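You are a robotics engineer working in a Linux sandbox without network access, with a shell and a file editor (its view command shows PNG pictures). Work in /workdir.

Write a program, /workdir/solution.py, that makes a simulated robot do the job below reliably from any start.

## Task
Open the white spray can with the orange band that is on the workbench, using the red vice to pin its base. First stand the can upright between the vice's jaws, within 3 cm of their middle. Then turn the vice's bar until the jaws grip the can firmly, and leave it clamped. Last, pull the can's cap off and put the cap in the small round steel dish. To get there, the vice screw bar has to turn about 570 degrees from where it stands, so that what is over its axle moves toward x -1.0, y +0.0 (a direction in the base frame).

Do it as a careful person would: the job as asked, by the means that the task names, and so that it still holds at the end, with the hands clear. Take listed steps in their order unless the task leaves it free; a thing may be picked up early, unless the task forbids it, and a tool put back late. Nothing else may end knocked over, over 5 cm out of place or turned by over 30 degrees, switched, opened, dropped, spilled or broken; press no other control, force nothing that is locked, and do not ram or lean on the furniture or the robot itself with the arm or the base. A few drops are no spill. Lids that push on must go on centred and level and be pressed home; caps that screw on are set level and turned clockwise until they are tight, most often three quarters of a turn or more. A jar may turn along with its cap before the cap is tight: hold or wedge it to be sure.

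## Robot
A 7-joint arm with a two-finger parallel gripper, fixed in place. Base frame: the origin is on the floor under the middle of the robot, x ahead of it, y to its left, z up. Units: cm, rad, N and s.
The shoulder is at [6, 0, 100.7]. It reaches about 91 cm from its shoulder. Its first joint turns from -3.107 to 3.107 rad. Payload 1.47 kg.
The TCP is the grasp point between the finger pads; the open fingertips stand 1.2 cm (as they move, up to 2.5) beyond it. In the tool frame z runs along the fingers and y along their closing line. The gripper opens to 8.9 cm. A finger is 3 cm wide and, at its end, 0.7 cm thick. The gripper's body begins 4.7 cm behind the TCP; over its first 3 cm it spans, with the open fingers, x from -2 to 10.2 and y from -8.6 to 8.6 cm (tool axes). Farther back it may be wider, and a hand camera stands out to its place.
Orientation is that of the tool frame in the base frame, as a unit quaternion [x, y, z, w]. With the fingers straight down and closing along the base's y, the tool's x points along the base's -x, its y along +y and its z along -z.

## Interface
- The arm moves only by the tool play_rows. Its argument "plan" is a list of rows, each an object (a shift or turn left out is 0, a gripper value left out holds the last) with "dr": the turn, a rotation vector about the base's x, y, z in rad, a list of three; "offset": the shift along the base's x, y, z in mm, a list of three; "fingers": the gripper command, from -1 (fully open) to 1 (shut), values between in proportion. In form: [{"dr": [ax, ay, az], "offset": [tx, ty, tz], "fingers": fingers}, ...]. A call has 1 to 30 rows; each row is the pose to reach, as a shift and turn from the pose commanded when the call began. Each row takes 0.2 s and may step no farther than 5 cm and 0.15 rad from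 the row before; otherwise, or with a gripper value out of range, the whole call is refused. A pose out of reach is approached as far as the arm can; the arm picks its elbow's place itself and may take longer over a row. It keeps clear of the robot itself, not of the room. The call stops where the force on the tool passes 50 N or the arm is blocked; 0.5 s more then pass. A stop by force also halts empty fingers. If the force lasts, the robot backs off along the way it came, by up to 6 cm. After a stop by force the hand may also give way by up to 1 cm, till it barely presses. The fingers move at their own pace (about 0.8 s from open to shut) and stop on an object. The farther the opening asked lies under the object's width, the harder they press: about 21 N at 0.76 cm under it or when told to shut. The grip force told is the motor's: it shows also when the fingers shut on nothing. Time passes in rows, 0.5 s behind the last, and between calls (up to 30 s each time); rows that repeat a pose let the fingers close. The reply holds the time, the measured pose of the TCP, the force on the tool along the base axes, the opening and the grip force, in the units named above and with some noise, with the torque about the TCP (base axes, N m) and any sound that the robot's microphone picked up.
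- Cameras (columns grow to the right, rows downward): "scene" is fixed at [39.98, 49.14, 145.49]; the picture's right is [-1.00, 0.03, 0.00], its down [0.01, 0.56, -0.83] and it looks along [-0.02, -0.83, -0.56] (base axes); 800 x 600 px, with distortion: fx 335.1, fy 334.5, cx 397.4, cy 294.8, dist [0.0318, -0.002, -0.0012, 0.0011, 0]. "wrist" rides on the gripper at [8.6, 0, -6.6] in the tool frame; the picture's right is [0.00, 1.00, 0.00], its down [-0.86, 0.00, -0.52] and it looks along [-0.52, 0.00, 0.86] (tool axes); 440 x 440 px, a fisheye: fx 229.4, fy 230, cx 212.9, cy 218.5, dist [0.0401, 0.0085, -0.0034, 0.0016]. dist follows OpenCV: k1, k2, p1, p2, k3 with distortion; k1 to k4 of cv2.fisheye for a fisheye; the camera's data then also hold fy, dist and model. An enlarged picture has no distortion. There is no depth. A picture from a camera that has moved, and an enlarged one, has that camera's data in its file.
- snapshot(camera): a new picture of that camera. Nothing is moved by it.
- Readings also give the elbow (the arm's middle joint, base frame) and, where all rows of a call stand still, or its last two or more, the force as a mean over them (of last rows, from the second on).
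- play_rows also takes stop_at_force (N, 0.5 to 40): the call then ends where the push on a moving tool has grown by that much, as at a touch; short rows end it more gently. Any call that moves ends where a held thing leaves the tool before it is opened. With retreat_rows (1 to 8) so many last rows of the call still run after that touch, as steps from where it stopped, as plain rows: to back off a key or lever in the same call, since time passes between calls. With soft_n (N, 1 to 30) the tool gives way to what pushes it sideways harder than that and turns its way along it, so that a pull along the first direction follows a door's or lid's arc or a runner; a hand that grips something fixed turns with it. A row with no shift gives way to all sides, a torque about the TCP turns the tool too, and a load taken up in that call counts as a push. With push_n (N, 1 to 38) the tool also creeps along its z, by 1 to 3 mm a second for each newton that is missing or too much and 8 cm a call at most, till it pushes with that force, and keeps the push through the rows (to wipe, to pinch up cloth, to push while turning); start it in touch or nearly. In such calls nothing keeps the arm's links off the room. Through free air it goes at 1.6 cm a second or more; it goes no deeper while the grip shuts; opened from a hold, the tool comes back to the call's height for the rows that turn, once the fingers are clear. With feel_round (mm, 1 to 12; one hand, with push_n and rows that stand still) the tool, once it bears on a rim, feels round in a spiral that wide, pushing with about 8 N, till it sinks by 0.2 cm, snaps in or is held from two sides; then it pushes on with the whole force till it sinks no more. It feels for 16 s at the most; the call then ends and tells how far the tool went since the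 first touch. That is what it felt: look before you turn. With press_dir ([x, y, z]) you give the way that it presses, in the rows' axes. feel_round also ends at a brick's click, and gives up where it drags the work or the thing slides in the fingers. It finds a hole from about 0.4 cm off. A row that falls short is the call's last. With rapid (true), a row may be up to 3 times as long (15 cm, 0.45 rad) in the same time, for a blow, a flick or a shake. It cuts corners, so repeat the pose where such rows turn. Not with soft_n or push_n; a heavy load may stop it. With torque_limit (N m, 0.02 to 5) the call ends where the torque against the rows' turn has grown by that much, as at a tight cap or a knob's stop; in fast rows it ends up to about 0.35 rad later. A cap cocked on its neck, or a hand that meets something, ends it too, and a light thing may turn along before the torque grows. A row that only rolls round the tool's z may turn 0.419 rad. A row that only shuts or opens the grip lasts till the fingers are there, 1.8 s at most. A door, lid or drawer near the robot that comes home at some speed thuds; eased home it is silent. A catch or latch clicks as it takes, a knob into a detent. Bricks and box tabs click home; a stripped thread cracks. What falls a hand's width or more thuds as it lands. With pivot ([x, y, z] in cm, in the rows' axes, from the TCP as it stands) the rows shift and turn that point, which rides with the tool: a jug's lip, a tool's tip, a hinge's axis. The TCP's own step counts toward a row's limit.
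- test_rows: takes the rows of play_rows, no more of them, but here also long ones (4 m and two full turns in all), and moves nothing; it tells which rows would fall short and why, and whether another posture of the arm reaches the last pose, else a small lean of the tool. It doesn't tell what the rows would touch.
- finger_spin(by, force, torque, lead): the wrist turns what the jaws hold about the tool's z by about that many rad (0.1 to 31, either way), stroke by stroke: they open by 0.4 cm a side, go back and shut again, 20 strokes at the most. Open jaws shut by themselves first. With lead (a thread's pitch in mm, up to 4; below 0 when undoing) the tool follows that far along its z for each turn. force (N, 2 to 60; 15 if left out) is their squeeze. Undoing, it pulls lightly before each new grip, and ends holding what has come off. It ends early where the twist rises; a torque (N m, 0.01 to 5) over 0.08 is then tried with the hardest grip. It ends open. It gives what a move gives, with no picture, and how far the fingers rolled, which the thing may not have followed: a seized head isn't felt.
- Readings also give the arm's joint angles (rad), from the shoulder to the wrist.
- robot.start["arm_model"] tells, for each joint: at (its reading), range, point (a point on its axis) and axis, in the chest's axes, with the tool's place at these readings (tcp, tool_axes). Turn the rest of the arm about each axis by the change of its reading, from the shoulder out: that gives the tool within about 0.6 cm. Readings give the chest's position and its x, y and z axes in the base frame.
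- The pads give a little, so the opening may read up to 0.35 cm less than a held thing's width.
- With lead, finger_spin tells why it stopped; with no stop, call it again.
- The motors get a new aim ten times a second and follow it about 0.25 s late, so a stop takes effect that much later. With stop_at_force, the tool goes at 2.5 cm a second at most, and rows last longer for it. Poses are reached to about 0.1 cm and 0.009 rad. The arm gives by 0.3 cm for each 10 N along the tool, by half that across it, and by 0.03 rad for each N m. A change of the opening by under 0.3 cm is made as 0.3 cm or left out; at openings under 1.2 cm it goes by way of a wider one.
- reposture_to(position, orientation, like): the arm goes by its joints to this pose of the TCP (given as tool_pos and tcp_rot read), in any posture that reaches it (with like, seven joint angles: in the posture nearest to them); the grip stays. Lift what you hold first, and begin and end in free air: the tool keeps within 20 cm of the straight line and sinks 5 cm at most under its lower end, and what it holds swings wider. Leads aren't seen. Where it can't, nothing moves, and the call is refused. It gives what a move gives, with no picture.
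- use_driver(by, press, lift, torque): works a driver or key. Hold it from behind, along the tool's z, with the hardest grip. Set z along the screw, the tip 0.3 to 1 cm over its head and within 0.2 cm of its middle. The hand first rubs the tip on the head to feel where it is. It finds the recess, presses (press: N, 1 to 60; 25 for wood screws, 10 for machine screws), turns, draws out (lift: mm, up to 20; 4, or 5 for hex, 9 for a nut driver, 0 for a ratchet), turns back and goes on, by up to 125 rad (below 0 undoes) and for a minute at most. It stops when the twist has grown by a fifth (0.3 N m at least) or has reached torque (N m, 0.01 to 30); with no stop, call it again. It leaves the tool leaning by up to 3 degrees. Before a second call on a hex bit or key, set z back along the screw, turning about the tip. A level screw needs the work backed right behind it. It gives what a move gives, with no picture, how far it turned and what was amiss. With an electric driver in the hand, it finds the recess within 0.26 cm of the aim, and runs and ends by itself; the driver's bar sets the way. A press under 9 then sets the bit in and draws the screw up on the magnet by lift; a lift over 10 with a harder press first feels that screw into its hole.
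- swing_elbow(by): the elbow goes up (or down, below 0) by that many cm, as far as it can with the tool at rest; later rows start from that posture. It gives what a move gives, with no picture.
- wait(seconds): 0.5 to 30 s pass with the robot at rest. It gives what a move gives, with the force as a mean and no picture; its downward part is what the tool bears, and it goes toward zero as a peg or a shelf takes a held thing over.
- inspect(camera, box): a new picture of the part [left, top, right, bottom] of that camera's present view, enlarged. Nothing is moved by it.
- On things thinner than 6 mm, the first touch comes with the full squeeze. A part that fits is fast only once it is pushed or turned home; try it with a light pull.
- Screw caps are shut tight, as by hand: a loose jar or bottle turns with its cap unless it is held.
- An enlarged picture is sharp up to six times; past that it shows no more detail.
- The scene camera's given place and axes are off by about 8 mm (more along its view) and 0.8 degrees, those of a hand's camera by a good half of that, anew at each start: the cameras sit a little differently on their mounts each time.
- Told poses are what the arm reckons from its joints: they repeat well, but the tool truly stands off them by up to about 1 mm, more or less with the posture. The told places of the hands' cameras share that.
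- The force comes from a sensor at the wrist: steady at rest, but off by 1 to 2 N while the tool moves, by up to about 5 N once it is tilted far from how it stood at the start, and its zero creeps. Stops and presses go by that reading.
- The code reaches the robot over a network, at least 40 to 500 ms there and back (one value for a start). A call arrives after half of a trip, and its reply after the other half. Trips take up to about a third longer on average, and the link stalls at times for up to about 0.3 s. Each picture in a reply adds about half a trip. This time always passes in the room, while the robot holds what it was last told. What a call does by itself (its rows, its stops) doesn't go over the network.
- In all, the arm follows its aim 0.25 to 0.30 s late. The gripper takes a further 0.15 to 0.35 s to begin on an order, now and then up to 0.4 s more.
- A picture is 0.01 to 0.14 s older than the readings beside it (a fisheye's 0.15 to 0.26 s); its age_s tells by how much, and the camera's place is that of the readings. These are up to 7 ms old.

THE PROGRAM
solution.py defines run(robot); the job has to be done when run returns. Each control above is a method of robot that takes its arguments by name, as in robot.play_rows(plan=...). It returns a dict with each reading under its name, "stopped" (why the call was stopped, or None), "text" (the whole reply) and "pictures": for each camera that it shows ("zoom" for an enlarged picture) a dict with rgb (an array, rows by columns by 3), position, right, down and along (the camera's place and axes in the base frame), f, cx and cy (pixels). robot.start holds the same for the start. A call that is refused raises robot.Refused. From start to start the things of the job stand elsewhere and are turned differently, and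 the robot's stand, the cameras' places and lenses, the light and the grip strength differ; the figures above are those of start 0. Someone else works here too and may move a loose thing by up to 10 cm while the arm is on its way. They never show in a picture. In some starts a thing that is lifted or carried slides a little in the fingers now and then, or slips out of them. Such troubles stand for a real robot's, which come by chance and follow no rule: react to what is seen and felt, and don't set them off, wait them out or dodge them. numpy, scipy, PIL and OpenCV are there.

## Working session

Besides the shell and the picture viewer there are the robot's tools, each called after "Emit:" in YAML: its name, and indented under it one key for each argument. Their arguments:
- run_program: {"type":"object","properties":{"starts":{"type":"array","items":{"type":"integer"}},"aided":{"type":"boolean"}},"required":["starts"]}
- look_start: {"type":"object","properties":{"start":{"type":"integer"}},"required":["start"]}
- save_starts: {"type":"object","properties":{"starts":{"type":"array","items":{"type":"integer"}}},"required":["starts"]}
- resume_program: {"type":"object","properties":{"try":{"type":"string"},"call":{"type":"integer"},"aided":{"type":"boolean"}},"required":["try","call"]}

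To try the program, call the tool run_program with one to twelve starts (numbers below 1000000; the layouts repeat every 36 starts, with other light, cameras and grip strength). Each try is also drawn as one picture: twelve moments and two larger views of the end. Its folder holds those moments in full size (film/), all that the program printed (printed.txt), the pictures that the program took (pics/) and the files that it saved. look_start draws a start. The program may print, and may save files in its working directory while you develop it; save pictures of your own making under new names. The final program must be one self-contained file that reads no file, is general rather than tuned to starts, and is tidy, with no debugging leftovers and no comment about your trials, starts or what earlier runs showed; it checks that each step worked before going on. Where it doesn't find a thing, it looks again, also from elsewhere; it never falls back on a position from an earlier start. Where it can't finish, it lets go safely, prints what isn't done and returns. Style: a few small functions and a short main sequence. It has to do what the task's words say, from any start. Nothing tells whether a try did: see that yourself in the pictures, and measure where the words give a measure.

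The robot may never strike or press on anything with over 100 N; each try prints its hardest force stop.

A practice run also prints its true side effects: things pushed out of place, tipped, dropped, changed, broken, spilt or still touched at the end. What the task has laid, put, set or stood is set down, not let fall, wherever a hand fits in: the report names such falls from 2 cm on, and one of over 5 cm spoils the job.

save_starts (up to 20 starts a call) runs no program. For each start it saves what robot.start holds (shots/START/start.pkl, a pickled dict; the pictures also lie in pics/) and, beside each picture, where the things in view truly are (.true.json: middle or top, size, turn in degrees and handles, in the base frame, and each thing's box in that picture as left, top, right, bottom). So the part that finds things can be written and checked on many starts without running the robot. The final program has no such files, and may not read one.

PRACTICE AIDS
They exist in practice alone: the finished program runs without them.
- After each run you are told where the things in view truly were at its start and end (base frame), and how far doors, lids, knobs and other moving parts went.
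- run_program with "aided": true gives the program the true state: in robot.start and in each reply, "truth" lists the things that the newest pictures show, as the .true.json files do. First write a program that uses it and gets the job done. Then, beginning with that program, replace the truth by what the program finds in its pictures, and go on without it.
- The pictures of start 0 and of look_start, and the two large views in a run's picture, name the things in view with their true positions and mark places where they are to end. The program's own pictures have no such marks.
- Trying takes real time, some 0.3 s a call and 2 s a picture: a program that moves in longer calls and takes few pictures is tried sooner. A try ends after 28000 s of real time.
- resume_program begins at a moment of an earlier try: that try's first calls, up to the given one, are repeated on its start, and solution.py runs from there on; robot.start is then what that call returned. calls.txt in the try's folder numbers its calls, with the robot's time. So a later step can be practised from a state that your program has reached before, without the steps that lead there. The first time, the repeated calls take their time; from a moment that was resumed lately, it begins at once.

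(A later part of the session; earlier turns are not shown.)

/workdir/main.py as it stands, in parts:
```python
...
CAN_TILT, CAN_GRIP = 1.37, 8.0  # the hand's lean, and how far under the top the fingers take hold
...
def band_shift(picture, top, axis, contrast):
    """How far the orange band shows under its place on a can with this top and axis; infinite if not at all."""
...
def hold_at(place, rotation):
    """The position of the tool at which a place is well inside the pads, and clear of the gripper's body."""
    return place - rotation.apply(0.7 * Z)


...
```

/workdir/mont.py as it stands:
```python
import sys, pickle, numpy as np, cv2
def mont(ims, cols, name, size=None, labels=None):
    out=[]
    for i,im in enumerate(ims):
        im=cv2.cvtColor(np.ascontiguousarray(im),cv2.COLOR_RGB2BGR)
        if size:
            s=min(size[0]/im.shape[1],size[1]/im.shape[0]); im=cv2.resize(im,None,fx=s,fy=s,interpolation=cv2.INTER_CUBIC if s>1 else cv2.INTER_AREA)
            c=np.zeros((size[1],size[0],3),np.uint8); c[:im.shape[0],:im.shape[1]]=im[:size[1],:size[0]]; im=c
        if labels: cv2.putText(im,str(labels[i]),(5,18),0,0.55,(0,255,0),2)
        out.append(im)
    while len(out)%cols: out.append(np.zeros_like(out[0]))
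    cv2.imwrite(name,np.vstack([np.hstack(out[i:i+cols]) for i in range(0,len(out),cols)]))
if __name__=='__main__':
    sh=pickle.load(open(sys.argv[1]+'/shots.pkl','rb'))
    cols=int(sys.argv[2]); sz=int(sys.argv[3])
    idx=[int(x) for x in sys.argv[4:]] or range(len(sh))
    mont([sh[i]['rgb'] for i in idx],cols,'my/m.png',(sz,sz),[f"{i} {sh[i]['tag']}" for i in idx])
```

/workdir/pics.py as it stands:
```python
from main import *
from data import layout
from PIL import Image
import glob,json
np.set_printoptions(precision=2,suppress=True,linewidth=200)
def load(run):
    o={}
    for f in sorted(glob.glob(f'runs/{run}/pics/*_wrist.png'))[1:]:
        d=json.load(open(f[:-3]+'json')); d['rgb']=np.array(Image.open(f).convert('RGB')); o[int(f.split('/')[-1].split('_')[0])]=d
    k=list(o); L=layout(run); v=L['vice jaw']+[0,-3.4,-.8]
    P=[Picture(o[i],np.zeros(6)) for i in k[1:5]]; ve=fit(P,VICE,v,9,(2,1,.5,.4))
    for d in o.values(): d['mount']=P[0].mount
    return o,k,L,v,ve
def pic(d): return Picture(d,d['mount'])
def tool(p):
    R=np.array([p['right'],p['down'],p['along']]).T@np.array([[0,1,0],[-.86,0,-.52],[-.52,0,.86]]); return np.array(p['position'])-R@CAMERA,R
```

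Emit:
run_program:
  starts: [168,169,170,171,172,173,174,175,176,177,178,179]

```text
start 168: the program ran to its end; ended at 293 s after 140 calls; force stops 0; side effects: none; picture: runs/033_start168/film.png
truly, at the start (base frame, cm): brake cleaner can middle [45.6, -39.7, 96.1], turned -1.0 degrees; vice jaw middle [47.0, 2.2, 95.0], slid to 7.2 (shut 0.0, open 8.0); vice screw bar middle [47.0, 9.7, 92.6], turned to 4320.0 degrees (shut 0.0, open 200.0); sample dish middle [31.0, -46.0, 89.1], turned 38.0 degrees
truly, at the end (base frame, cm): brake cleaner can middle [47.1, -1.7, 102.3], turned 45.0 degrees; vice jaw middle [47.0, 1.3, 95.0], slid to 6.26 (shut 0.0, open 8.0); vice screw bar middle [47.0, 8.8, 92.6], turned to 3753.7 degrees (shut 0.0, open 200.0); sample dish middle [31.0, -46.0, 89.1], turned 38.0 degrees; lid middle [30.9, -46.1, 90.7], turned -14.0 degrees; bottom left small parts cabinet drawer middle [-10.4, -76.0, 132.9], slid to 0.0 (shut 0.0, open 12.5)
truly, parts that move: vice jaw slides from 0 (shut) to 80 (open) mm: 72 at the start, 62.6 to 72 on the way, 62.6 at the end; vice screw bar turns from 0 (shut) to 200 (open) degrees: 4320 at the start, 3753.7 to 4320 on the way, 3753.7 at the end; keys drawer slides from 0 (shut) to 408 (open) mm: 0 at the start, 0 to 0 on the way, 0 at the end; springs drawer slides from 0 (shut) to 408 (open) mm: 0 at the start, 0 to 0 on the way, 0 at the end; bottom left small parts cabinet drawer slides from 0 (shut) to 125 (open) mm: 0 at the start, 0 to 0 on the way, 0 at the end
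Done: the can is clamped in the vice and its cap is in the dish.

start 169: the program ran to its end; ended at 302 s after 182 calls; force stops 0; side effects: none; picture: runs/033_start169/film.png
truly, at the start (base frame, cm): brake cleaner can middle [52.0, -38.0, 96.1], turned 0.0 degrees; vice jaw middle [52.0, -2.8, 95.0], slid to 7.2 (shut 0.0, open 8.0); vice screw bar middle [52.0, 4.7, 92.6], turned to 4320.0 degrees (shut 0.0, open 200.0); sample dish middle [34.8, -43.4, 89.1], turned -58.0 degrees
truly, at the end (base frame, cm): brake cleaner can middle [52.1, -6.7, 102.3], turned 27.0 degrees; vice jaw middle [52.0, -3.7, 95.0], slid to 6.26 (shut 0.0, open 8.0); vice screw bar middle [52.0, 3.8, 92.6], turned to 3753.8 degrees (shut 0.0, open 200.0); sample dish middle [34.8, -43.4, 89.1], turned -58.0 degrees; lid middle [34.7, -43.3, 90.7], turned -23.0 degrees
truly, parts that move: vice jaw slides from 0 (shut) to 80 (open) mm: 72 at the start, 62.6 to 72 on the way, 62.6 at the end; vice screw bar turns from 0 (shut) to 200 (open) degrees: 4320 at the start, 3753.8 to 4320 on the way, 3753.8 at the end; keys drawer slides from 0 (shut) to 408 (open) mm: 0 at the start, 0 to 0 on the way, 0 at the end; springs drawer slides from 0 (shut) to 408 (open) mm: 0 at the start, 0 to 0 on the way, 0 at the end
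stand_can: the can has slid far down in the fingers
Done: the can is clamped in the vice and its cap is in the dish.

start 170: the program ran to its end; ended at 253 s after 140 calls; force stops 0; side effects: none; picture: runs/033_start170/film.png
truly, at the start (base frame, cm): brake cleaner can middle [52.0, -43.0, 96.1], turned 0.0 degrees; vice jaw middle [52.0, -7.8, 95.0], slid to 7.2 (shut 0.0, open 8.0); vice screw bar middle [52.0, -0.3, 92.6], turned to 4320.0 degrees (shut 0.0, open 200.0); sample dish middle [38.5, -59.8, 89.1], turned 16.0 degrees
truly, at the end (base frame, cm): brake cleaner can middle [52.1, -11.7, 102.3], turned 27.0 degrees; vice jaw middle [52.0, -8.7, 95.0], slid to 6.26 (shut 0.0, open 8.0); vice screw bar middle [52.0, -1.2, 92.6], turned to 3753.5 degrees (shut 0.0, open 200.0); sample dish middle [38.5, -59.9, 89.1], turned 16.0 degrees; lid middle [38.8, -59.9, 90.7], turned -25.0 degrees
truly, parts that move: vice jaw slides from 0 (shut) to 80 (open) mm: 72 at the start, 62.6 to 72 on the way, 62.6 at the end; vice screw bar turns from 0 (shut) to 200 (open) degrees: 4320 at the start, 3753.5 to 4320 on the way, 3753.5 at the end; keys drawer slides from 0 (shut) to 408 (open) mm: 0 at the start, 0 to 0 on the way, 0 at the end; springs drawer slides from 0 (shut) to 408 (open) mm: 0 at the start, 0 to 0 on the way, 0 at the end; bottom left small parts cabinet drawer slides from 0 (shut) to 125 (open) mm: 0 at the start, 0 to 0 on the way, 0 at the end
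Done: the can is clamped in the vice and its cap is in the dish.

start 171: the program ran to its end; ended at 304 s after 154 calls; force stops 0; side effects: none; picture: runs/033_start171/film.png
truly, at the start (base frame, cm): brake cleaner can middle [50.6, -36.7, 96.1], turned 90.0 degrees; vice jaw middle [52.0, -2.8, 95.0], slid to 7.2 (shut 0.0, open 8.0); vice screw bar middle [52.0, 4.7, 92.6], turned to 4320.0 degrees (shut 0.0, open 200.0); sample dish middle [44.5, -51.0, 89.1], turned -56.0 degrees
truly, at the end (base frame, cm): brake cleaner can middle [52.1, -6.7, 102.3], turned 117.0 degrees; vice jaw middle [52.0, -3.7, 95.0], slid to 6.26 (shut 0.0, open 8.0); vice screw bar middle [52.0, 3.8, 92.6], turned to 3753.6 degrees (shut 0.0, open 200.0); sample dish middle [44.5, -51.0, 89.1], turned -56.0 degrees; lid middle [44.6, -51.1, 90.7], turned 72.0 degrees
truly, parts that move: vice jaw slides from 0 (shut) to 80 (open) mm: 72 at the start, 62.6 to 72 on the way, 62.6 at the end; vice screw bar turns from 0 (shut) to 200 (open) degrees: 4320 at the start, 3753.6 to 4320 on the way, 3753.6 at the end; keys drawer slides from 0 (shut) to 408 (open) mm: 0 at the start, 0 to 0 on the way, 0 at the end; springs drawer slides from 0 (shut) to 408 (open) mm: 0 at the start, 0 to 0 on the way, 0 at the end
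Done: the can is clamped in the vice and its cap is in the dish.

start 172: the program ran to its end; ended at 262 s after 153 calls; force stops 0; side effects: none; picture: runs/033_start172/film.png
truly, at the start (base frame, cm): brake cleaner can middle [47.0, -33.0, 96.1], turned 0.0 degrees; vice jaw middle [47.0, 2.2, 95.0], slid to 7.2 (shut 0.0, open 8.0); vice screw bar middle [47.0, 9.7, 92.6], turned to 4320.0 degrees (shut 0.0, open 200.0); sample dish middle [31.9, -38.5, 89.1], turned 44.0 degrees
truly, at the end (base frame, cm): brake cleaner can middle [47.1, -1.7, 102.3], turned 45.0 degrees; vice jaw middle [47.0, 1.3, 95.0], slid to 6.26 (shut 0.0, open 8.0); vice screw bar middle [47.0, 8.8, 92.6], turned to 3753.6 degrees (shut 0.0, open 200.0); sample dish middle [31.9, -38.5, 89.1], turned 44.0 degrees; lid middle [31.9, -38.7, 90.7], turned -8.0 degrees
truly, parts that move: vice jaw slides from 0 (shut) to 80 (open) mm: 72 at the start, 62.6 to 72 on the way, 62.6 at the end; vice screw bar turns from 0 (shut) to 200 (open) degrees: 4320 at the start, 3753.6 to 4320 on the way, 3753.6 at the end; keys drawer slides from 0 (shut) to 408 (open) mm: 0 at the start, 0 to 0 on the way, 0 at the end; springs drawer slides from 0 (shut) to 408 (open) mm: 0 at the start, 0 to 0 on the way, 0 at the end
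Done: the can is clamped in the vice and its cap is in the dish.

start 173: the program ran to its end; ended at 275 s after 153 calls; force stops 0; side effects: none; picture: runs/033_start173/film.png
truly, at the start (base frame, cm): brake cleaner can middle [52.0, -38.0, 96.1], turned 0.0 degrees; vice jaw middle [52.0, -2.8, 95.0], slid to 7.2 (shut 0.0, open 8.0); vice screw bar middle [52.0, 4.7, 92.6], turned to 4320.0 degrees (shut 0.0, open 200.0); sample dish middle [43.5, -49.9, 89.1], turned -147.0 degrees
truly, at the end (base frame, cm): brake cleaner can middle [52.1, -6.7, 102.3], turned 27.0 degrees; vice jaw middle [52.0, -3.7, 95.0], slid to 6.26 (shut 0.0, open 8.0); vice screw bar middle [52.0, 3.8, 92.6], turned to 3753.5 degrees (shut 0.0, open 200.0); sample dish middle [43.5, -49.9, 89.1], turned -147.0 degrees; lid middle [43.6, -49.9, 90.7], turned -19.0 degrees
truly, parts that move: vice jaw slides from 0 (shut) to 80 (open) mm: 72 at the start, 62.6 to 72 on the way, 62.6 at the end; vice screw bar turns from 0 (shut) to 200 (open) degrees: 4320 at the start, 3753.4 to 4320 on the way, 3753.5 at the end; keys drawer slides from 0 (shut) to 408 (open) mm: 0 at the start, 0 to 0 on the way, 0 at the end; springs drawer slides from 0 (shut) to 408 (open) mm: 0 at the start, 0 to 0 on the way, 0 at the end
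Done: the can is clamped in the vice and its cap is in the dish.

start 174: the program ran to its end; ended at 254 s after 145 calls; force stops 0; side effects: none; picture: runs/033_start174/film.png
truly, at the start (base frame, cm): brake cleaner can middle [55.4, -45.7, 96.1], turned -91.0 degrees; vice jaw middle [57.0, -7.8, 95.0], slid to 7.2 (shut 0.0, open 8.0); vice screw bar middle [57.0, -0.3, 92.6], turned to 4320.0 degrees (shut 0.0, open 200.0); sample dish middle [41.1, -33.3, 89.1], turned -74.0 degrees; lid middle [55.4, -45.7, 103.3], turned -91.0 degrees
truly, at the end (base frame, cm): brake cleaner can middle [57.1, -11.7, 102.3], turned -63.0 degrees; vice jaw middle [57.0, -8.7, 95.0], slid to 6.26 (shut 0.0, open 8.0); vice screw bar middle [57.0, -1.2, 92.6], turned to 3753.4 degrees (shut 0.0, open 200.0); sample dish middle [41.2, -33.4, 89.1], turned -73.0 degrees; lid middle [41.2, -33.4, 90.7], turned -94.0 degrees
truly, parts that move: vice jaw slides from 0 (shut) to 80 (open) mm: 72 at the start, 62.6 to 72 on the way, 62.6 at the end; vice screw bar turns from 0 (shut) to 200 (open) degrees: 4320 at the start, 3753.3 to 4320 on the way, 3753.4 at the end; keys drawer slides from 0 (shut) to 408 (open) mm: 0 at the start, 0 to 0 on the way, 0 at the end; springs drawer slides from 0 (shut) to 408 (open) mm: 0 at the start, 0 to 0 on the way, 0 at the end
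Done: the can is clamped in the vice and its cap is in the dish.

start 175: the program ran to its end; ended at 291 s after 150 calls; force stops 0; side effects: none; picture: runs/033_start175/film.png
truly, at the start (base frame, cm): brake cleaner can middle [52.0, -38.0, 96.1], turned 0.0 degrees; vice jaw middle [52.0, -2.8, 95.0], slid to 7.2 (shut 0.0, open 8.0); vice screw bar middle [52.0, 4.7, 92.6], turned to 4320.0 degrees (shut 0.0, open 200.0); sample dish middle [35.6, -36.6, 89.1], turned 145.0 degrees; lid middle [52.0, -38.0, 103.3], turned 0.0 degrees
truly, at the end (base frame, cm): brake cleaner can middle [52.1, -6.7, 102.3], turned 27.0 degrees; vice jaw middle [52.0, -3.7, 95.0], slid to 6.26 (shut 0.0, open 8.0); vice screw bar middle [52.0, 3.8, 92.6], turned to 3753.9 degrees (shut 0.0, open 200.0); sample dish middle [35.6, -36.6, 89.1], turned 145.0 degrees; lid middle [35.7, -36.7, 90.7], turned -17.0 degrees
truly, parts that move: vice jaw slides from 0 (shut) to 80 (open) mm: 72 at the start, 62.6 to 72 on the way, 62.6 at the end; vice screw bar turns from 0 (shut) to 200 (open) degrees: 4320 at the start, 3753.9 to 4320 on the way, 3753.9 at the end; keys drawer slides from 0 (shut) to 408 (open) mm: 0 at the start, 0 to 0 on the way, 0 at the end; springs drawer slides from 0 (shut) to 408 (open) mm: 0 at the start, 0 to 0 on the way, 0 at the end
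Done: the can is clamped in the vice and its cap is in the dish.

start 176: the program ran to its end; ended at 254 s after 153 calls; force stops 0; side effects: none; picture: runs/033_start176/film.png
truly, at the start (base frame, cm): brake cleaner can middle [52.0, -38.0, 96.1], turned 0.0 degrees; vice jaw middle [52.0, -2.8, 95.0], slid to 7.2 (shut 0.0, open 8.0); vice screw bar middle [52.0, 4.7, 92.6], turned to 4320.0 degrees (shut 0.0, open 200.0); sample dish middle [37.9, -55.7, 89.1], turned -157.0 degrees; lid middle [52.0, -38.0, 103.3], turned 0.0 degrees
truly, at the end (base frame, cm): brake cleaner can middle [52.0, -6.7, 102.3], turned 27.0 degrees; vice jaw middle [52.0, -3.7, 95.0], slid to 6.26 (shut 0.0, open 8.0); vice screw bar middle [52.0, 3.8, 92.6], turned to 3753.6 degrees (shut 0.0, open 200.0); sample dish middle [37.9, -55.7, 89.1], turned -157.0 degrees; lid middle [38.0, -55.8, 90.7], turned -26.0 degrees; bottom left small parts cabinet drawer middle [-5.4, -81.0, 132.9], slid to 0.0 (shut 0.0, open 12.5); third left small parts cabinet drawer middle [-5.4, -81.0, 140.2], slid to 0.0 (shut 0.0, open 12.5)
truly, parts that move: vice jaw slides from 0 (shut) to 80 (open) mm: 72 at the start, 62.6 to 72 on the way, 62.6 at the end; vice screw bar turns from 0 (shut) to 200 (open) degrees: 4320 at the start, 3753.6 to 4320 on the way, 3753.6 at the end; keys drawer slides from 0 (shut) to 408 (open) mm: 0 at the start, 0 to 0 on the way, 0 at the end; springs drawer slides from 0 (shut) to 408 (open) mm: 0 at the start, 0 to 0 on the way, 0 at the end; bottom left small parts cabinet drawer slides from 0 (shut) to 125 (open) mm: 0 at the start, 0 to 0 on the way, 0 at the end; third left small parts cabinet drawer slides from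 0 (shut) to 125 (open) mm: 0 at the start, 0 to 0 on the way, 0 at the end
Done: the can is clamped in the vice and its cap is in the dish.

start 177: the program ran to its end; ended at 247 s after 143 calls; force stops 0; side effects: none; picture: runs/033_start177/film.png
truly, at the start (base frame, cm): brake cleaner can middle [57.0, -38.0, 96.1], turned 0.0 degrees; vice jaw middle [57.0, -2.8, 95.0], slid to 7.2 (shut 0.0, open 8.0); vice screw bar middle [57.0, 4.7, 92.6], turned to 4320.0 degrees (shut 0.0, open 200.0); sample dish middle [38.6, -21.5, 89.1], turned 85.0 degrees
truly, at the end (base frame, cm): brake cleaner can middle [57.1, -6.7, 102.3], turned 27.0 degrees; vice jaw middle [57.0, -3.7, 95.0], slid to 6.26 (shut 0.0, open 8.0); vice screw bar middle [57.0, 3.8, 92.6], turned to 3753.3 degrees (shut 0.0, open 200.0); sample dish middle [38.7, -21.5, 89.1], turned 85.0 degrees; lid middle [38.7, -21.6, 90.7], turned 1.0 degrees
truly, parts that move: vice jaw slides from 0 (shut) to 80 (open) mm: 72 at the start, 62.6 to 72 on the way, 62.6 at the end; vice screw bar turns from 0 (shut) to 200 (open) degrees: 4320 at the start, 3753.3 to 4320 on the way, 3753.3 at the end; keys drawer slides from 0 (shut) to 408 (open) mm: 0 at the start, 0 to 0 on the way, 0 at the end; springs drawer slides from 0 (shut) to 408 (open) mm: 0 at the start, 0 to 0 on the way, 0 at the end
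Done: the can is clamped in the vice and its cap is in the dish.

start 178: the program ran to its end; ended at 270 s after 154 calls; force stops 0; side effects: none; picture: runs/033_start178/film.png
truly, at the start (base frame, cm): brake cleaner can middle [52.0, -38.0, 96.1], turned 0.0 degrees; vice jaw middle [52.0, -2.8, 95.0], slid to 7.2 (shut 0.0, open 8.0); vice screw bar middle [52.0, 4.7, 92.6], turned to 4320.0 degrees (shut 0.0, open 200.0); sample dish middle [36.4, -41.3, 89.1], turned -96.0 degrees
truly, at the end (base frame, cm): brake cleaner can middle [52.1, -6.7, 102.3], turned 27.0 degrees; vice jaw middle [52.0, -3.7, 95.0], slid to 6.26 (shut 0.0, open 8.0); vice screw bar middle [52.0, 3.8, 92.6], turned to 3753.5 degrees (shut 0.0, open 200.0); sample dish middle [36.4, -41.3, 89.1], turned -96.0 degrees; lid middle [36.6, -41.3, 90.7], turned -19.0 degrees
truly, parts that move: vice jaw slides from 0 (shut) to 80 (open) mm: 72 at the start, 62.6 to 72 on the way, 62.6 at the end; vice screw bar turns from 0 (shut) to 200 (open) degrees: 4320 at the start, 3753.5 to 4320 on the way, 3753.5 at the end; keys drawer slides from 0 (shut) to 408 (open) mm: 0 at the start, 0 to 0 on the way, 0 at the end; springs drawer slides from 0 (shut) to 408 (open) mm: 0 at the start, 0 to 0 on the way, 0 at the end
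Done: the can is clamped in the vice and its cap is in the dish.

start 179: the program ran to its end; ended at 293 s after 154 calls; force stops 0; side effects: none; picture: runs/033_start179/film.png
truly, at the start (base frame, cm): brake cleaner can middle [50.6, -37.3, 96.1], turned 89.0 degrees; vice jaw middle [52.0, 2.2, 95.0], slid to 7.2 (shut 0.0, open 8.0); vice screw bar middle [52.0, 9.7, 92.6], turned to 4320.0 degrees (shut 0.0, open 200.0); sample dish middle [38.9, -38.2, 89.1], turned -28.0 degrees
truly, at the end (base frame, cm): brake cleaner can middle [52.1, -1.7, 102.3], turned 135.0 degrees; vice jaw middle [52.0, 1.3, 95.0], slid to 6.26 (shut 0.0, open 8.0); vice screw bar middle [52.0, 8.8, 92.6], turned to 3754.6 degrees (shut 0.0, open 200.0); sample dish middle [38.9, -38.2, 89.1], turned -28.0 degrees; lid middle [39.0, -38.2, 90.7], turned 88.0 degrees
truly, parts that move: vice jaw slides from 0 (shut) to 80 (open) mm: 72 at the start, 62.6 to 72 on the way, 62.6 at the end; vice screw bar turns from 0 (shut) to 200 (open) degrees: 4320 at the start, 3754.6 to 4320 on the way, 3754.6 at the end; keys drawer slides from 0 (shut) to 408 (open) mm: 0 at the start, 0 to 0 on the way, 0 at the end; springs drawer slides from 0 (shut) to 408 (open) mm: 0 at the start, 0 to 0 on the way, 0 at the end
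Done: the can is clamped in the vice and its cap is in the dish.
```

Emit:
run_program:
  starts: [180,181,182,183,184,185,186,187,188,189,190,191]

```text
start 180: the program ran to its end; ended at 262 s after 154 calls; force stops 0; side effects: none; picture: runs/034_start180/film.png
truly, at the start (base frame, cm): brake cleaner can middle [51.4, -34.4, 96.1], turned -91.0 degrees; vice jaw middle [52.0, -2.8, 95.0], slid to 7.2 (shut 0.0, open 8.0); vice screw bar middle [52.0, 4.7, 92.6], turned to 4320.0 degrees (shut 0.0, open 200.0); sample dish middle [35.4, -23.4, 89.1], turned -68.0 degrees; lid middle [51.4, -34.4, 103.3], turned -91.0 degrees
truly, at the end (base frame, cm): brake cleaner can middle [52.2, -6.7, 102.3], turned -63.0 degrees; vice jaw middle [52.0, -3.7, 95.0], slid to 6.26 (shut 0.0, open 8.0); vice screw bar middle [52.0, 3.8, 92.6], turned to 3753.5 degrees (shut 0.0, open 200.0); sample dish middle [35.4, -23.4, 89.1], turned -68.0 degrees; lid middle [35.4, -23.5, 90.7], turned -96.0 degrees
truly, parts that move: vice jaw slides from 0 (shut) to 80 (open) mm: 72 at the start, 62.6 to 72 on the way, 62.6 at the end; vice screw bar turns from 0 (shut) to 200 (open) degrees: 4320 at the start, 3753.5 to 4320 on the way, 3753.5 at the end; keys drawer slides from 0 (shut) to 408 (open) mm: 0 at the start, 0 to 0 on the way, 0 at the end; springs drawer slides from 0 (shut) to 408 (open) mm: 0 at the start, 0 to 0 on the way, 0 at the end
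Done: the can is clamped in the vice and its cap is in the dish.

start 181: the program ran to its end; ended at 266 s after 153 calls; force stops 0; side effects: none; picture: runs/034_start181/film.png
truly, at the start (base frame, cm): brake cleaner can middle [47.0, -33.0, 96.1], turned 0.0 degrees; vice jaw middle [47.0, 2.2, 95.0], slid to 7.2 (shut 0.0, open 8.0); vice screw bar middle [47.0, 9.7, 92.6], turned to 4320.0 degrees (shut 0.0, open 200.0); sample dish middle [46.6, -22.1, 89.1], turned -173.0 degrees; lid middle [47.0, -33.0, 103.3], turned 0.0 degrees
truly, at the end (base frame, cm): brake cleaner can middle [47.1, -1.7, 102.3], turned 45.0 degrees; vice jaw middle [47.0, 1.3, 95.0], slid to 6.26 (shut 0.0, open 8.0); vice screw bar middle [47.0, 8.8, 92.6], turned to 3753.8 degrees (shut 0.0, open 200.0); sample dish middle [46.6, -22.1, 89.1], turned -173.0 degrees; lid middle [46.7, -22.1, 90.7], turned -15.0 degrees
truly, parts that move: vice jaw slides from 0 (shut) to 80 (open) mm: 72 at the start, 62.6 to 72 on the way, 62.6 at the end; vice screw bar turns from 0 (shut) to 200 (open) degrees: 4320 at the start, 3753.8 to 4320 on the way, 3753.8 at the end; keys drawer slides from 0 (shut) to 408 (open) mm: 0 at the start, 0 to 0 on the way, 0 at the end; springs drawer slides from 0 (shut) to 408 (open) mm: 0 at the start, 0 to 0 on the way, 0 at the end; inserts drawer slides from 0 (shut) to 408 (open) mm: 0 at the start, 0 to 0 on the way, 0 at the end
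Done: the can is clamped in the vice and its cap is in the dish.

start 182: the program ran to its end; ended at 270 s after 143 calls; force stops 0; side effects: none; picture: runs/034_start182/film.png
truly, at the start (base frame, cm): brake cleaner can middle [57.0, -38.0, 96.1], turned 0.0 degrees; vice jaw middle [57.0, -2.8, 95.0], slid to 7.2 (shut 0.0, open 8.0); vice screw bar middle [57.0, 4.7, 92.6], turned to 4320.0 degrees (shut 0.0, open 200.0); sample dish middle [40.8, -54.2, 89.1], turned -127.0 degrees; lid middle [57.0, -38.0, 103.3], turned 0.0 degrees
truly, at the end (base frame, cm): brake cleaner can middle [57.1, -6.7, 102.3], turned 27.0 degrees; vice jaw middle [57.0, -3.7, 95.0], slid to 6.26 (shut 0.0, open 8.0); vice screw bar middle [57.0, 3.8, 92.6], turned to 3753.7 degrees (shut 0.0, open 200.0); sample dish middle [40.8, -54.3, 89.1], turned -127.0 degrees; lid middle [40.8, -54.4, 90.7], turned -24.0 degrees; bottom left small parts cabinet drawer middle [-0.5, -81.0, 132.9], slid to 0.0 (shut 0.0, open 12.5); third left small parts cabinet drawer middle [-0.5, -81.0, 140.2], slid to 0.0 (shut 0.0, open 12.5)
truly, parts that move: vice jaw slides from 0 (shut) to 80 (open) mm: 72 at the start, 62.6 to 72 on the way, 62.6 at the end; vice screw bar turns from 0 (shut) to 200 (open) degrees: 4320 at the start, 3753.7 to 4320 on the way, 3753.7 at the end; keys drawer slides from 0 (shut) to 408 (open) mm: 0 at the start, 0 to 0 on the way, 0 at the end; springs drawer slides from 0 (shut) to 408 (open) mm: 0 at the start, 0 to 0 on the way, 0 at the end; bottom left small parts cabinet drawer slides from 0 (shut) to 125 (open) mm: 0 at the start, 0 to 0 on the way, 0 at the end; third left small parts cabinet drawer slides from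 0 (shut) to 125 (open) mm: 0 at the start, 0 to 0 on the way, 0 at the end
Done: the can is clamped in the vice and its cap is in the dish.

start 183: the program ran to its end; ended at 291 s after 150 calls; force stops 0; side effects: none; picture: runs/034_start183/film.png
truly, at the start (base frame, cm): brake cleaner can middle [47.0, -43.0, 96.1], turned 0.0 degrees; vice jaw middle [47.0, -7.8, 95.0], slid to 7.2 (shut 0.0, open 8.0); vice screw bar middle [47.0, -0.3, 92.6], turned to 4320.0 degrees (shut 0.0, open 200.0); sample dish middle [33.5, -32.6, 89.1], turned 0.0 degrees; lid middle [47.0, -43.0, 103.3], turned 0.0 degrees
truly, at the end (base frame, cm): brake cleaner can middle [47.1, -11.7, 102.3], turned 27.0 degrees; vice jaw middle [47.0, -8.7, 95.0], slid to 6.26 (shut 0.0, open 8.0); vice screw bar middle [47.0, -1.2, 92.6], turned to 3753.9 degrees (shut 0.0, open 200.0); sample dish middle [33.5, -32.6, 89.1], turned 0.0 degrees; lid middle [33.5, -32.6, 90.7], turned -7.0 degrees
truly, parts that move: vice jaw slides from 0 (shut) to 80 (open) mm: 72 at the start, 62.6 to 72 on the way, 62.6 at the end; vice screw bar turns from 0 (shut) to 200 (open) degrees: 4320 at the start, 3753.9 to 4320 on the way, 3753.9 at the end; keys drawer slides from 0 (shut) to 408 (open) mm: 0 at the start, 0 to 0 on the way, 0 at the end; springs drawer slides from 0 (shut) to 408 (open) mm: 0 at the start, 0 to 0 on the way, 0 at the end
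Done: the can is clamped in the vice and its cap is in the dish.

start 184: the program ran to its end; ended at 277 s after 153 calls; force stops 0; side effects: none; picture: runs/034_start184/film.png
truly, at the start (base frame, cm): brake cleaner can middle [47.0, -33.0, 96.1], turned 0.0 degrees; vice jaw middle [47.0, 2.2, 95.0], slid to 7.2 (shut 0.0, open 8.0); vice screw bar middle [47.0, 9.7, 92.6], turned to 4320.0 degrees (shut 0.0, open 200.0); sample dish middle [29.4, -16.3, 89.1], turned 127.0 degrees; lid middle [47.0, -33.0, 103.3], turned 0.0 degrees
truly, at the end (base frame, cm): brake cleaner can middle [47.1, -1.7, 102.3], turned 45.0 degrees; vice jaw middle [47.0, 1.3, 95.0], slid to 6.26 (shut 0.0, open 8.0); vice screw bar middle [47.0, 8.8, 92.6], turned to 3753.8 degrees (shut 0.0, open 200.0); sample dish middle [29.4, -16.4, 89.1], turned 127.0 degrees; lid middle [29.5, -16.3, 90.7], turned 13.0 degrees
truly, parts that move: vice jaw slides from 0 (shut) to 80 (open) mm: 72 at the start, 62.6 to 72 on the way, 62.6 at the end; vice screw bar turns from 0 (shut) to 200 (open) degrees: 4320 at the start, 3753.8 to 4320 on the way, 3753.8 at the end; keys drawer slides from 0 (shut) to 408 (open) mm: 0 at the start, 0 to 0 on the way, 0 at the end; springs drawer slides from 0 (shut) to 408 (open) mm: 0 at the start, 0 to 0 on the way, 0 at the end
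Done: the can is clamped in the vice and its cap is in the dish.

start 185: the program ran to its end; ended at 279 s after 153 calls; force stops 0; side effects: none; picture: runs/034_start185/film.png
truly, at the start (base frame, cm): brake cleaner can middle [47.0, -33.0, 96.1], turned 0.0 degrees; vice jaw middle [47.0, 2.2, 95.0], slid to 7.2 (shut 0.0, open 8.0); vice screw bar middle [47.0, 9.7, 92.6], turned to 4320.0 degrees (shut 0.0, open 200.0); sample dish middle [32.2, -49.1, 89.1], turned -72.0 degrees; lid middle [47.0, -33.0, 103.3], turned 0.0 degrees
truly, at the end (base frame, cm): brake cleaner can middle [47.1, -1.7, 102.3], turned 45.0 degrees; vice jaw middle [47.0, 1.3, 95.0], slid to 6.26 (shut 0.0, open 8.0); vice screw bar middle [47.0, 8.8, 92.6], turned to 3753.8 degrees (shut 0.0, open 200.0); sample dish middle [32.2, -49.1, 89.1], turned -72.0 degrees; lid middle [32.3, -49.1, 90.7], turned -14.0 degrees; third left small parts cabinet drawer middle [-10.4, -76.0, 140.2], slid to 0.0 (shut 0.0, open 12.5)
truly, parts that move: vice jaw slides from 0 (shut) to 80 (open) mm: 72 at the start, 62.6 to 72 on the way, 62.6 at the end; vice screw bar turns from 0 (shut) to 200 (open) degrees: 4320 at the start, 3753.8 to 4320 on the way, 3753.8 at the end; keys drawer slides from 0 (shut) to 408 (open) mm: 0 at the start, 0 to 0 on the way, 0 at the end; springs drawer slides from 0 (shut) to 408 (open) mm: 0 at the start, 0 to 0 on the way, 0 at the end; bottom left small parts cabinet drawer slides from 0 (shut) to 125 (open) mm: 0 at the start, 0 to 0 on the way, 0 at the end; third left small parts cabinet drawer slides from 0 (shut) to 125 (open) mm: 0 at the start, 0 to 0 on the way, 0 at the end
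Done: the can is clamped in the vice and its cap is in the dish.

start 186: the program ran to its end; ended at 320 s after 153 calls; force stops 0; side effects: none; picture: runs/034_start186/film.png
truly, at the start (base frame, cm): brake cleaner can middle [47.0, -33.0, 96.1], turned 0.0 degrees; vice jaw middle [47.0, 2.2, 95.0], slid to 7.2 (shut 0.0, open 8.0); vice screw bar middle [47.0, 9.7, 92.6], turned to 4320.0 degrees (shut 0.0, open 200.0); sample dish middle [33.9, -43.5, 89.1], turned -169.0 degrees; lid middle [47.0, -33.0, 103.3], turned 0.0 degrees
truly, at the end (base frame, cm): brake cleaner can middle [47.0, -1.7, 102.3], turned 45.0 degrees; vice jaw middle [47.0, 1.3, 95.0], slid to 6.26 (shut 0.0, open 8.0); vice screw bar middle [47.0, 8.8, 92.6], turned to 3754.0 degrees (shut 0.0, open 200.0); sample dish middle [33.9, -43.5, 89.1], turned -169.0 degrees; lid middle [34.0, -43.6, 90.7], turned -10.0 degrees
truly, parts that move: vice jaw slides from 0 (shut) to 80 (open) mm: 72 at the start, 62.6 to 72 on the way, 62.6 at the end; vice screw bar turns from 0 (shut) to 200 (open) degrees: 4320 at the start, 3754 to 4320 on the way, 3754 at the end; keys drawer slides from 0 (shut) to 408 (open) mm: 0 at the start, 0 to 0 on the way, 0 at the end; springs drawer slides from 0 (shut) to 408 (open) mm: 0 at the start, 0 to 0 on the way, 0 at the end
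Done: the can is clamped in the vice and its cap is in the dish.

start 187: the program ran to its end; ended at 251 s after 132 calls; force stops 0; side effects: none; picture: runs/034_start187/film.png
truly, at the start (base frame, cm): brake cleaner can middle [50.4, -29.1, 96.1], turned 92.0 degrees; vice jaw middle [52.0, -2.8, 95.0], slid to 7.2 (shut 0.0, open 8.0); vice screw bar middle [52.0, 4.7, 92.6], turned to 4320.0 degrees (shut 0.0, open 200.0); sample dish middle [37.1, -18.1, 89.1], turned -53.0 degrees; lid middle [50.4, -29.1, 103.3], turned 92.0 degrees
truly, at the end (base frame, cm): brake cleaner can middle [52.0, -6.7, 102.3], turned 117.0 degrees; vice jaw middle [52.0, -3.7, 95.0], slid to 6.26 (shut 0.0, open 8.0); vice screw bar middle [52.0, 3.8, 92.6], turned to 3753.9 degrees (shut 0.0, open 200.0); sample dish middle [37.1, -18.1, 89.1], turned -53.0 degrees; lid middle [37.2, -18.1, 90.7], turned 94.0 degrees
truly, parts that move: vice jaw slides from 0 (shut) to 80 (open) mm: 72 at the start, 62.6 to 72 on the way, 62.6 at the end; vice screw bar turns from 0 (shut) to 200 (open) degrees: 4320 at the start, 3753.9 to 4320 on the way, 3753.9 at the end; keys drawer slides from 0 (shut) to 408 (open) mm: 0 at the start, 0 to 0 on the way, 0 at the end; springs drawer slides from 0 (shut) to 408 (open) mm: 0 at the start, 0 to 0 on the way, 0 at the end
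Done: the can is clamped in the vice and its cap is in the dish.

start 188: the program ran to its end; ended at 331 s after 153 calls; force stops 0; side effects: none; picture: runs/034_start188/film.png
truly, at the start (base frame, cm): brake cleaner can middle [52.0, -38.0, 96.1], turned 0.0 degrees; vice jaw middle [52.0, -2.8, 95.0], slid to 7.2 (shut 0.0, open 8.0); vice screw bar middle [52.0, 4.7, 92.6], turned to 4320.0 degrees (shut 0.0, open 200.0); sample dish middle [42.2, -50.3, 89.1], turned -170.0 degrees
truly, at the end (base frame, cm): brake cleaner can middle [52.0, -6.7, 102.3], turned 27.0 degrees; vice jaw middle [52.0, -3.7, 95.0], slid to 6.26 (shut 0.0, open 8.0); vice screw bar middle [52.0, 3.8, 92.6], turned to 3753.5 degrees (shut 0.0, open 200.0); sample dish middle [42.2, -50.3, 89.1], turned -170.0 degrees; lid middle [42.3, -50.4, 90.7], turned -20.0 degrees
truly, parts that move: vice jaw slides from 0 (shut) to 80 (open) mm: 72 at the start, 62.6 to 72 on the way, 62.6 at the end; vice screw bar turns from 0 (shut) to 200 (open) degrees: 4320 at the start, 3753.5 to 4320 on the way, 3753.5 at the end; keys drawer slides from 0 (shut) to 408 (open) mm: 0 at the start, 0 to 0 on the way, 0 at the end; springs drawer slides from 0 (shut) to 408 (open) mm: 0 at the start, 0 to 0 on the way, 0 at the end
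Done: the can is clamped in the vice and its cap is in the dish.

start 189: the program ran to its end; ended at 301 s after 149 calls; force stops 0; side effects: none; picture: runs/034_start189/film.png
truly, at the start (base frame, cm): brake cleaner can middle [47.0, -43.0, 96.1], turned 0.0 degrees; vice jaw middle [47.0, -7.8, 95.0], slid to 7.2 (shut 0.0, open 8.0); vice screw bar middle [47.0, -0.3, 92.6], turned to 4320.0 degrees (shut 0.0, open 200.0); sample dish middle [35.8, -36.2, 89.1], turned -168.0 degrees
truly, at the end (base frame, cm): brake cleaner can middle [47.1, -11.7, 102.3], turned 27.0 degrees; vice jaw middle [47.0, -8.7, 95.0], slid to 6.26 (shut 0.0, open 8.0); vice screw bar middle [47.0, -1.2, 92.6], turned to 3753.8 degrees (shut 0.0, open 200.0); sample dish middle [35.9, -36.2, 89.1], turned -167.0 degrees; lid middle [35.9, -36.3, 90.7], turned -8.0 degrees
truly, parts that move: vice jaw slides from 0 (shut) to 80 (open) mm: 72 at the start, 62.6 to 72 on the way, 62.6 at the end; vice screw bar turns from 0 (shut) to 200 (open) degrees: 4320 at the start, 3753.8 to 4320 on the way, 3753.8 at the end; keys drawer slides from 0 (shut) to 408 (open) mm: 0 at the start, 0 to 0 on the way, 0 at the end; springs drawer slides from 0 (shut) to 408 (open) mm: 0 at the start, 0 to 0 on the way, 0 at the end
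Done: the can is clamped in the vice and its cap is in the dish.

start 190: the program ran to its end; ended at 357 s after 178 calls; force stops 0; side effects: none; picture: runs/034_start190/film.png
truly, at the start (base frame, cm): brake cleaner can middle [57.0, -43.0, 96.1], turned 0.0 degrees; vice jaw middle [57.0, -7.8, 95.0], slid to 7.2 (shut 0.0, open 8.0); vice screw bar middle [57.0, -0.3, 92.6], turned to 4320.0 degrees (shut 0.0, open 200.0); sample dish middle [40.5, -48.2, 89.1], turned -114.0 degrees; lid middle [57.0, -43.0, 103.3], turned 0.0 degrees
truly, at the end (base frame, cm): brake cleaner can middle [57.1, -11.7, 102.3], turned 27.0 degrees; vice jaw middle [57.0, -8.7, 95.0], slid to 6.26 (shut 0.0, open 8.0); vice screw bar middle [57.0, -1.2, 92.6], turned to 3753.4 degrees (shut 0.0, open 200.0); sample dish middle [40.5, -48.2, 89.1], turned -114.0 degrees; lid middle [40.6, -48.2, 90.7], turned -15.0 degrees
truly, parts that move: vice jaw slides from 0 (shut) to 80 (open) mm: 72 at the start, 62.6 to 72 on the way, 62.6 at the end; vice screw bar turns from 0 (shut) to 200 (open) degrees: 4320 at the start, 3753.3 to 4320 on the way, 3753.4 at the end; keys drawer slides from 0 (shut) to 408 (open) mm: 0 at the start, 0 to 0 on the way, 0 at the end; springs drawer slides from 0 (shut) to 408 (open) mm: 0 at the start, 0 to 0 on the way, 0 at the end
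stand_can: the can catches on something
Done: the can is clamped in the vice and its cap is in the dish.

start 191: the program ran to its end; ended at 256 s after 154 calls; force stops 0; side effects: none; picture: runs/034_start191/film.png
truly, at the start (base frame, cm): brake cleaner can middle [52.0, -33.0, 96.1], turned 0.0 degrees; vice jaw middle [52.0, 2.2, 95.0], slid to 7.2 (shut 0.0, open 8.0); vice screw bar middle [52.0, 9.7, 92.6], turned to 4320.0 degrees (shut 0.0, open 200.0); sample dish middle [38.0, -16.7, 89.1], turned -67.0 degrees
truly, at the end (base frame, cm): brake cleaner can middle [52.0, -1.7, 102.3], turned 27.0 degrees; vice jaw middle [52.0, 1.3, 95.0], slid to 6.26 (shut 0.0, open 8.0); vice screw bar middle [52.0, 8.8, 92.6], turned to 3753.5 degrees (shut 0.0, open 200.0); sample dish middle [38.0, -16.7, 89.1], turned -67.0 degrees; lid middle [38.1, -16.8, 90.7], turned 2.0 degrees
truly, parts that move: vice jaw slides from 0 (shut) to 80 (open) mm: 72 at the start, 62.6 to 72 on the way, 62.6 at the end; vice screw bar turns from 0 (shut) to 200 (open) degrees: 4320 at the start, 3753.4 to 4320 on the way, 3753.5 at the end; keys drawer slides from 0 (shut) to 408 (open) mm: 0 at the start, 0 to 0 on the way, 0 at the end; springs drawer slides from 0 (shut) to 408 (open) mm: 0 at the start, 0 to 0 on the way, 0 at the end
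Done: the can is clamped in the vice and its cap is in the dish.
```

```bash
cd /workdir && cat > q4.py <<'E'
from pics import *
from mont import mont
o,k,L,v,ve=load('034_start190')
ids=k[8:20]
lab=[]
for i in ids:
    t,R=tool(o[i]); rot=Rotation.from_matrix(R)
    s=band_shift(pic(o[i]),t-hold_at(-CAN_GRIP*Z,rot),Z,3)
    print(i,t,t-ve,s); lab.append(i)
mont([o[i]['rgb'] for i in ids],6,'my/m.png',(300,300),lab)
E
python3 q4.py; sed -n 28,62p runs/034_start190/calls.txt | tr '\n' ';'; cmp main.py solution.py && cmp solution.py runs/034_start190/solution.py && echo same; python3 -m pyflakes solution.py 2>&1 | head; grep -n "open(\|truth\|pickle\|imwrite" solution.py
```

```text
40 [ 56.67 -42.99 109.64] [ -0.38 -31.81  15.53] inf
49 [ 56.73 -42.94 101.54] [ -0.32 -31.77   7.43] 0.45000000000000173
65 [ 42.5  -24.88 118.86] [-14.55 -13.7   24.75] inf
69 [ 60.17 -29.89 118.82] [  3.12 -18.72  24.71] inf
72 [ 44.8  -48.34 118.92] [-12.25 -37.17  24.81] inf
78 [ 56.59 -42.96 109.57] [ -0.46 -31.78  15.46] inf
87 [ 56.6  -42.94 101.59] [ -0.45 -31.77   7.48] 0.3000000000000016
91 [ 56.71 -31.28 101.18] [ -0.34 -20.1    7.07] 0.35000000000000164
94 [ 56.66 -30.78 104.83] [ -0.39 -19.61  10.72] 0.35000000000000164
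98 [ 56.71 -21.84 111.49] [ -0.34 -10.67  17.38] 1.1500000000000021
109 [ 51.3   -9.85 118.86] [-5.75  1.32 24.75] inf
112 [ 51.36  -9.96 118.84] [-5.69  1.22 24.73] inf
28 50.2 s play_rows;29 52.0 s play_rows;30 53.4 s wait;31 53.7 s snapshot;32 55.0 s play_rows;33 56.9 s wait;34 62.2 s play_rows;35 64.4 s play_rows;36 67.2 s play_rows;37 68.6 s wait;38 69.0 s snapshot;39 70.7 s play_rows;40 72.6 s wait;41 73.8 s play_rows;42 75.0 s play_rows;43 78.0 s play_rows;44 79.5 s play_rows;45 82.7 s play_rows;46 84.0 s play_rows;47 86.8 s play_rows;48 89.1 s play_rows;49 90.5 s wait;50 90.8 s snapshot;51 94.0 s play_rows;52 95.4 s wait;53 95.7 s snapshot;54 98.6 s play_rows;55 100.0 s wait;56 100.5 s snapshot;57 104.1 s play_rows;58 106.0 s play_rows;59 107.4 s wait;60 107.9 s snapshot;61 109.2 s play_rows;62 111.1 s wait;same
python3.13: No module named pyflakes
```

View /workdir/my/m.png

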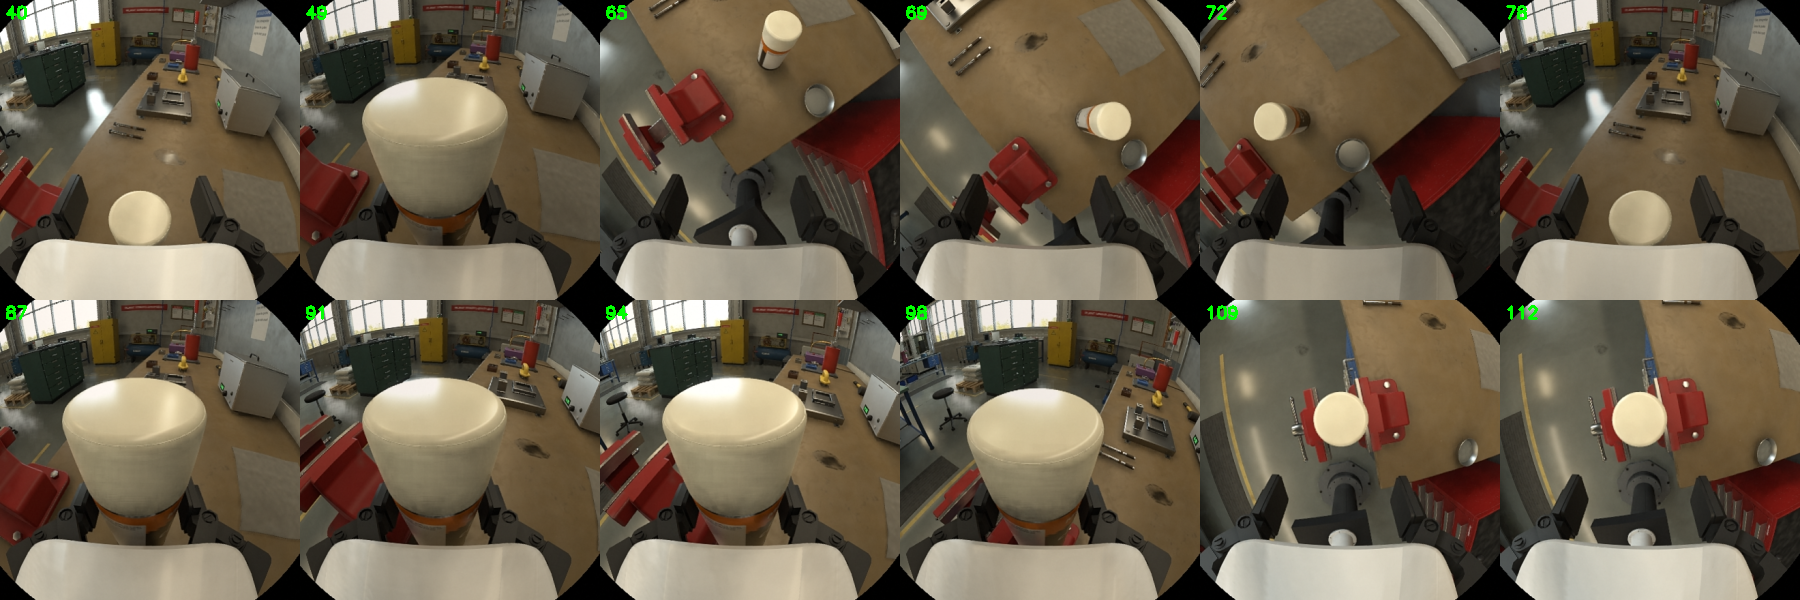

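View /workdir/runs/034_start190/film.png

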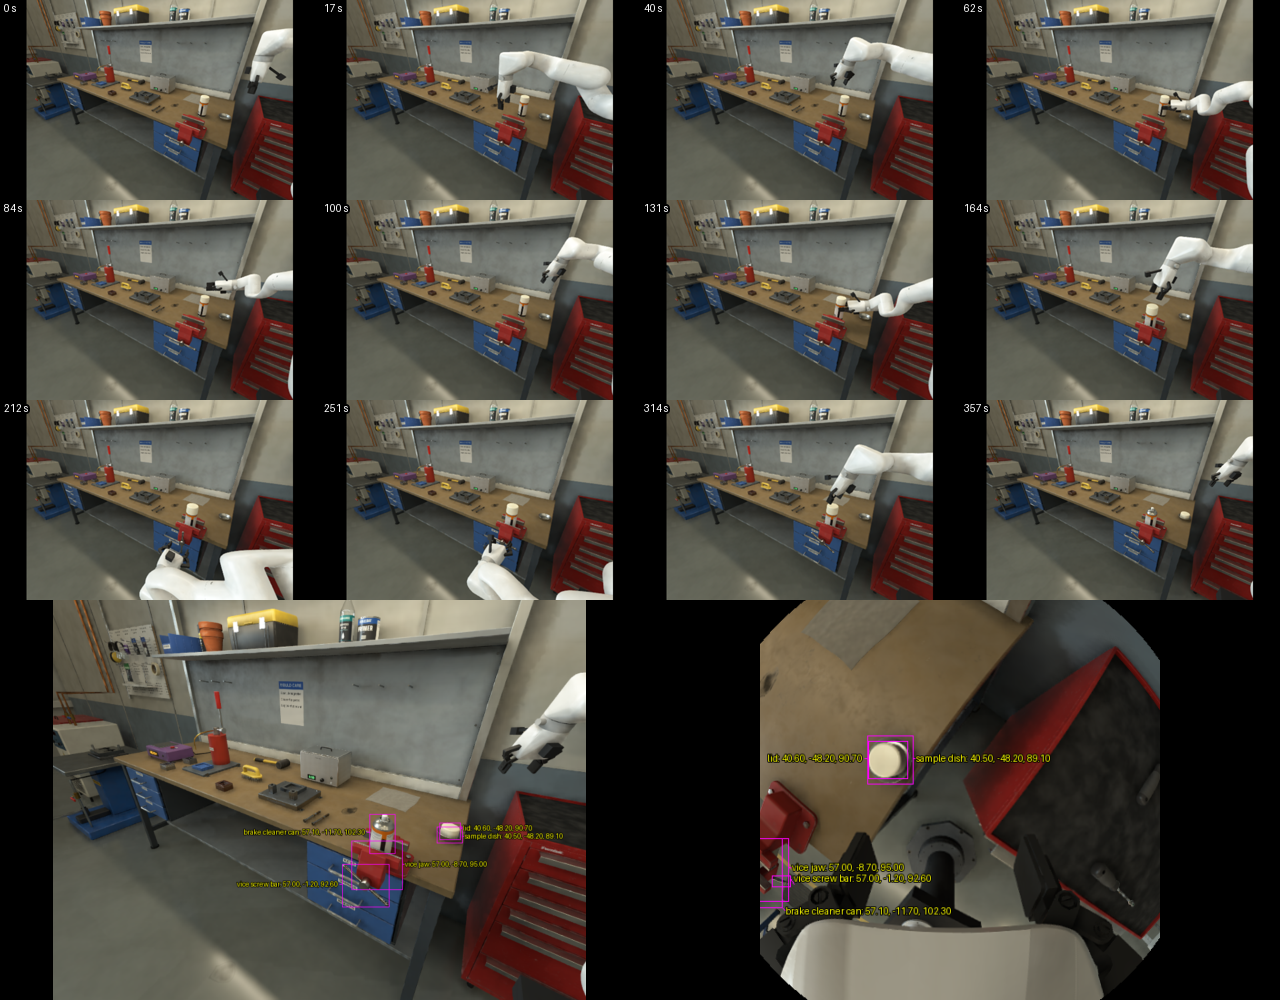

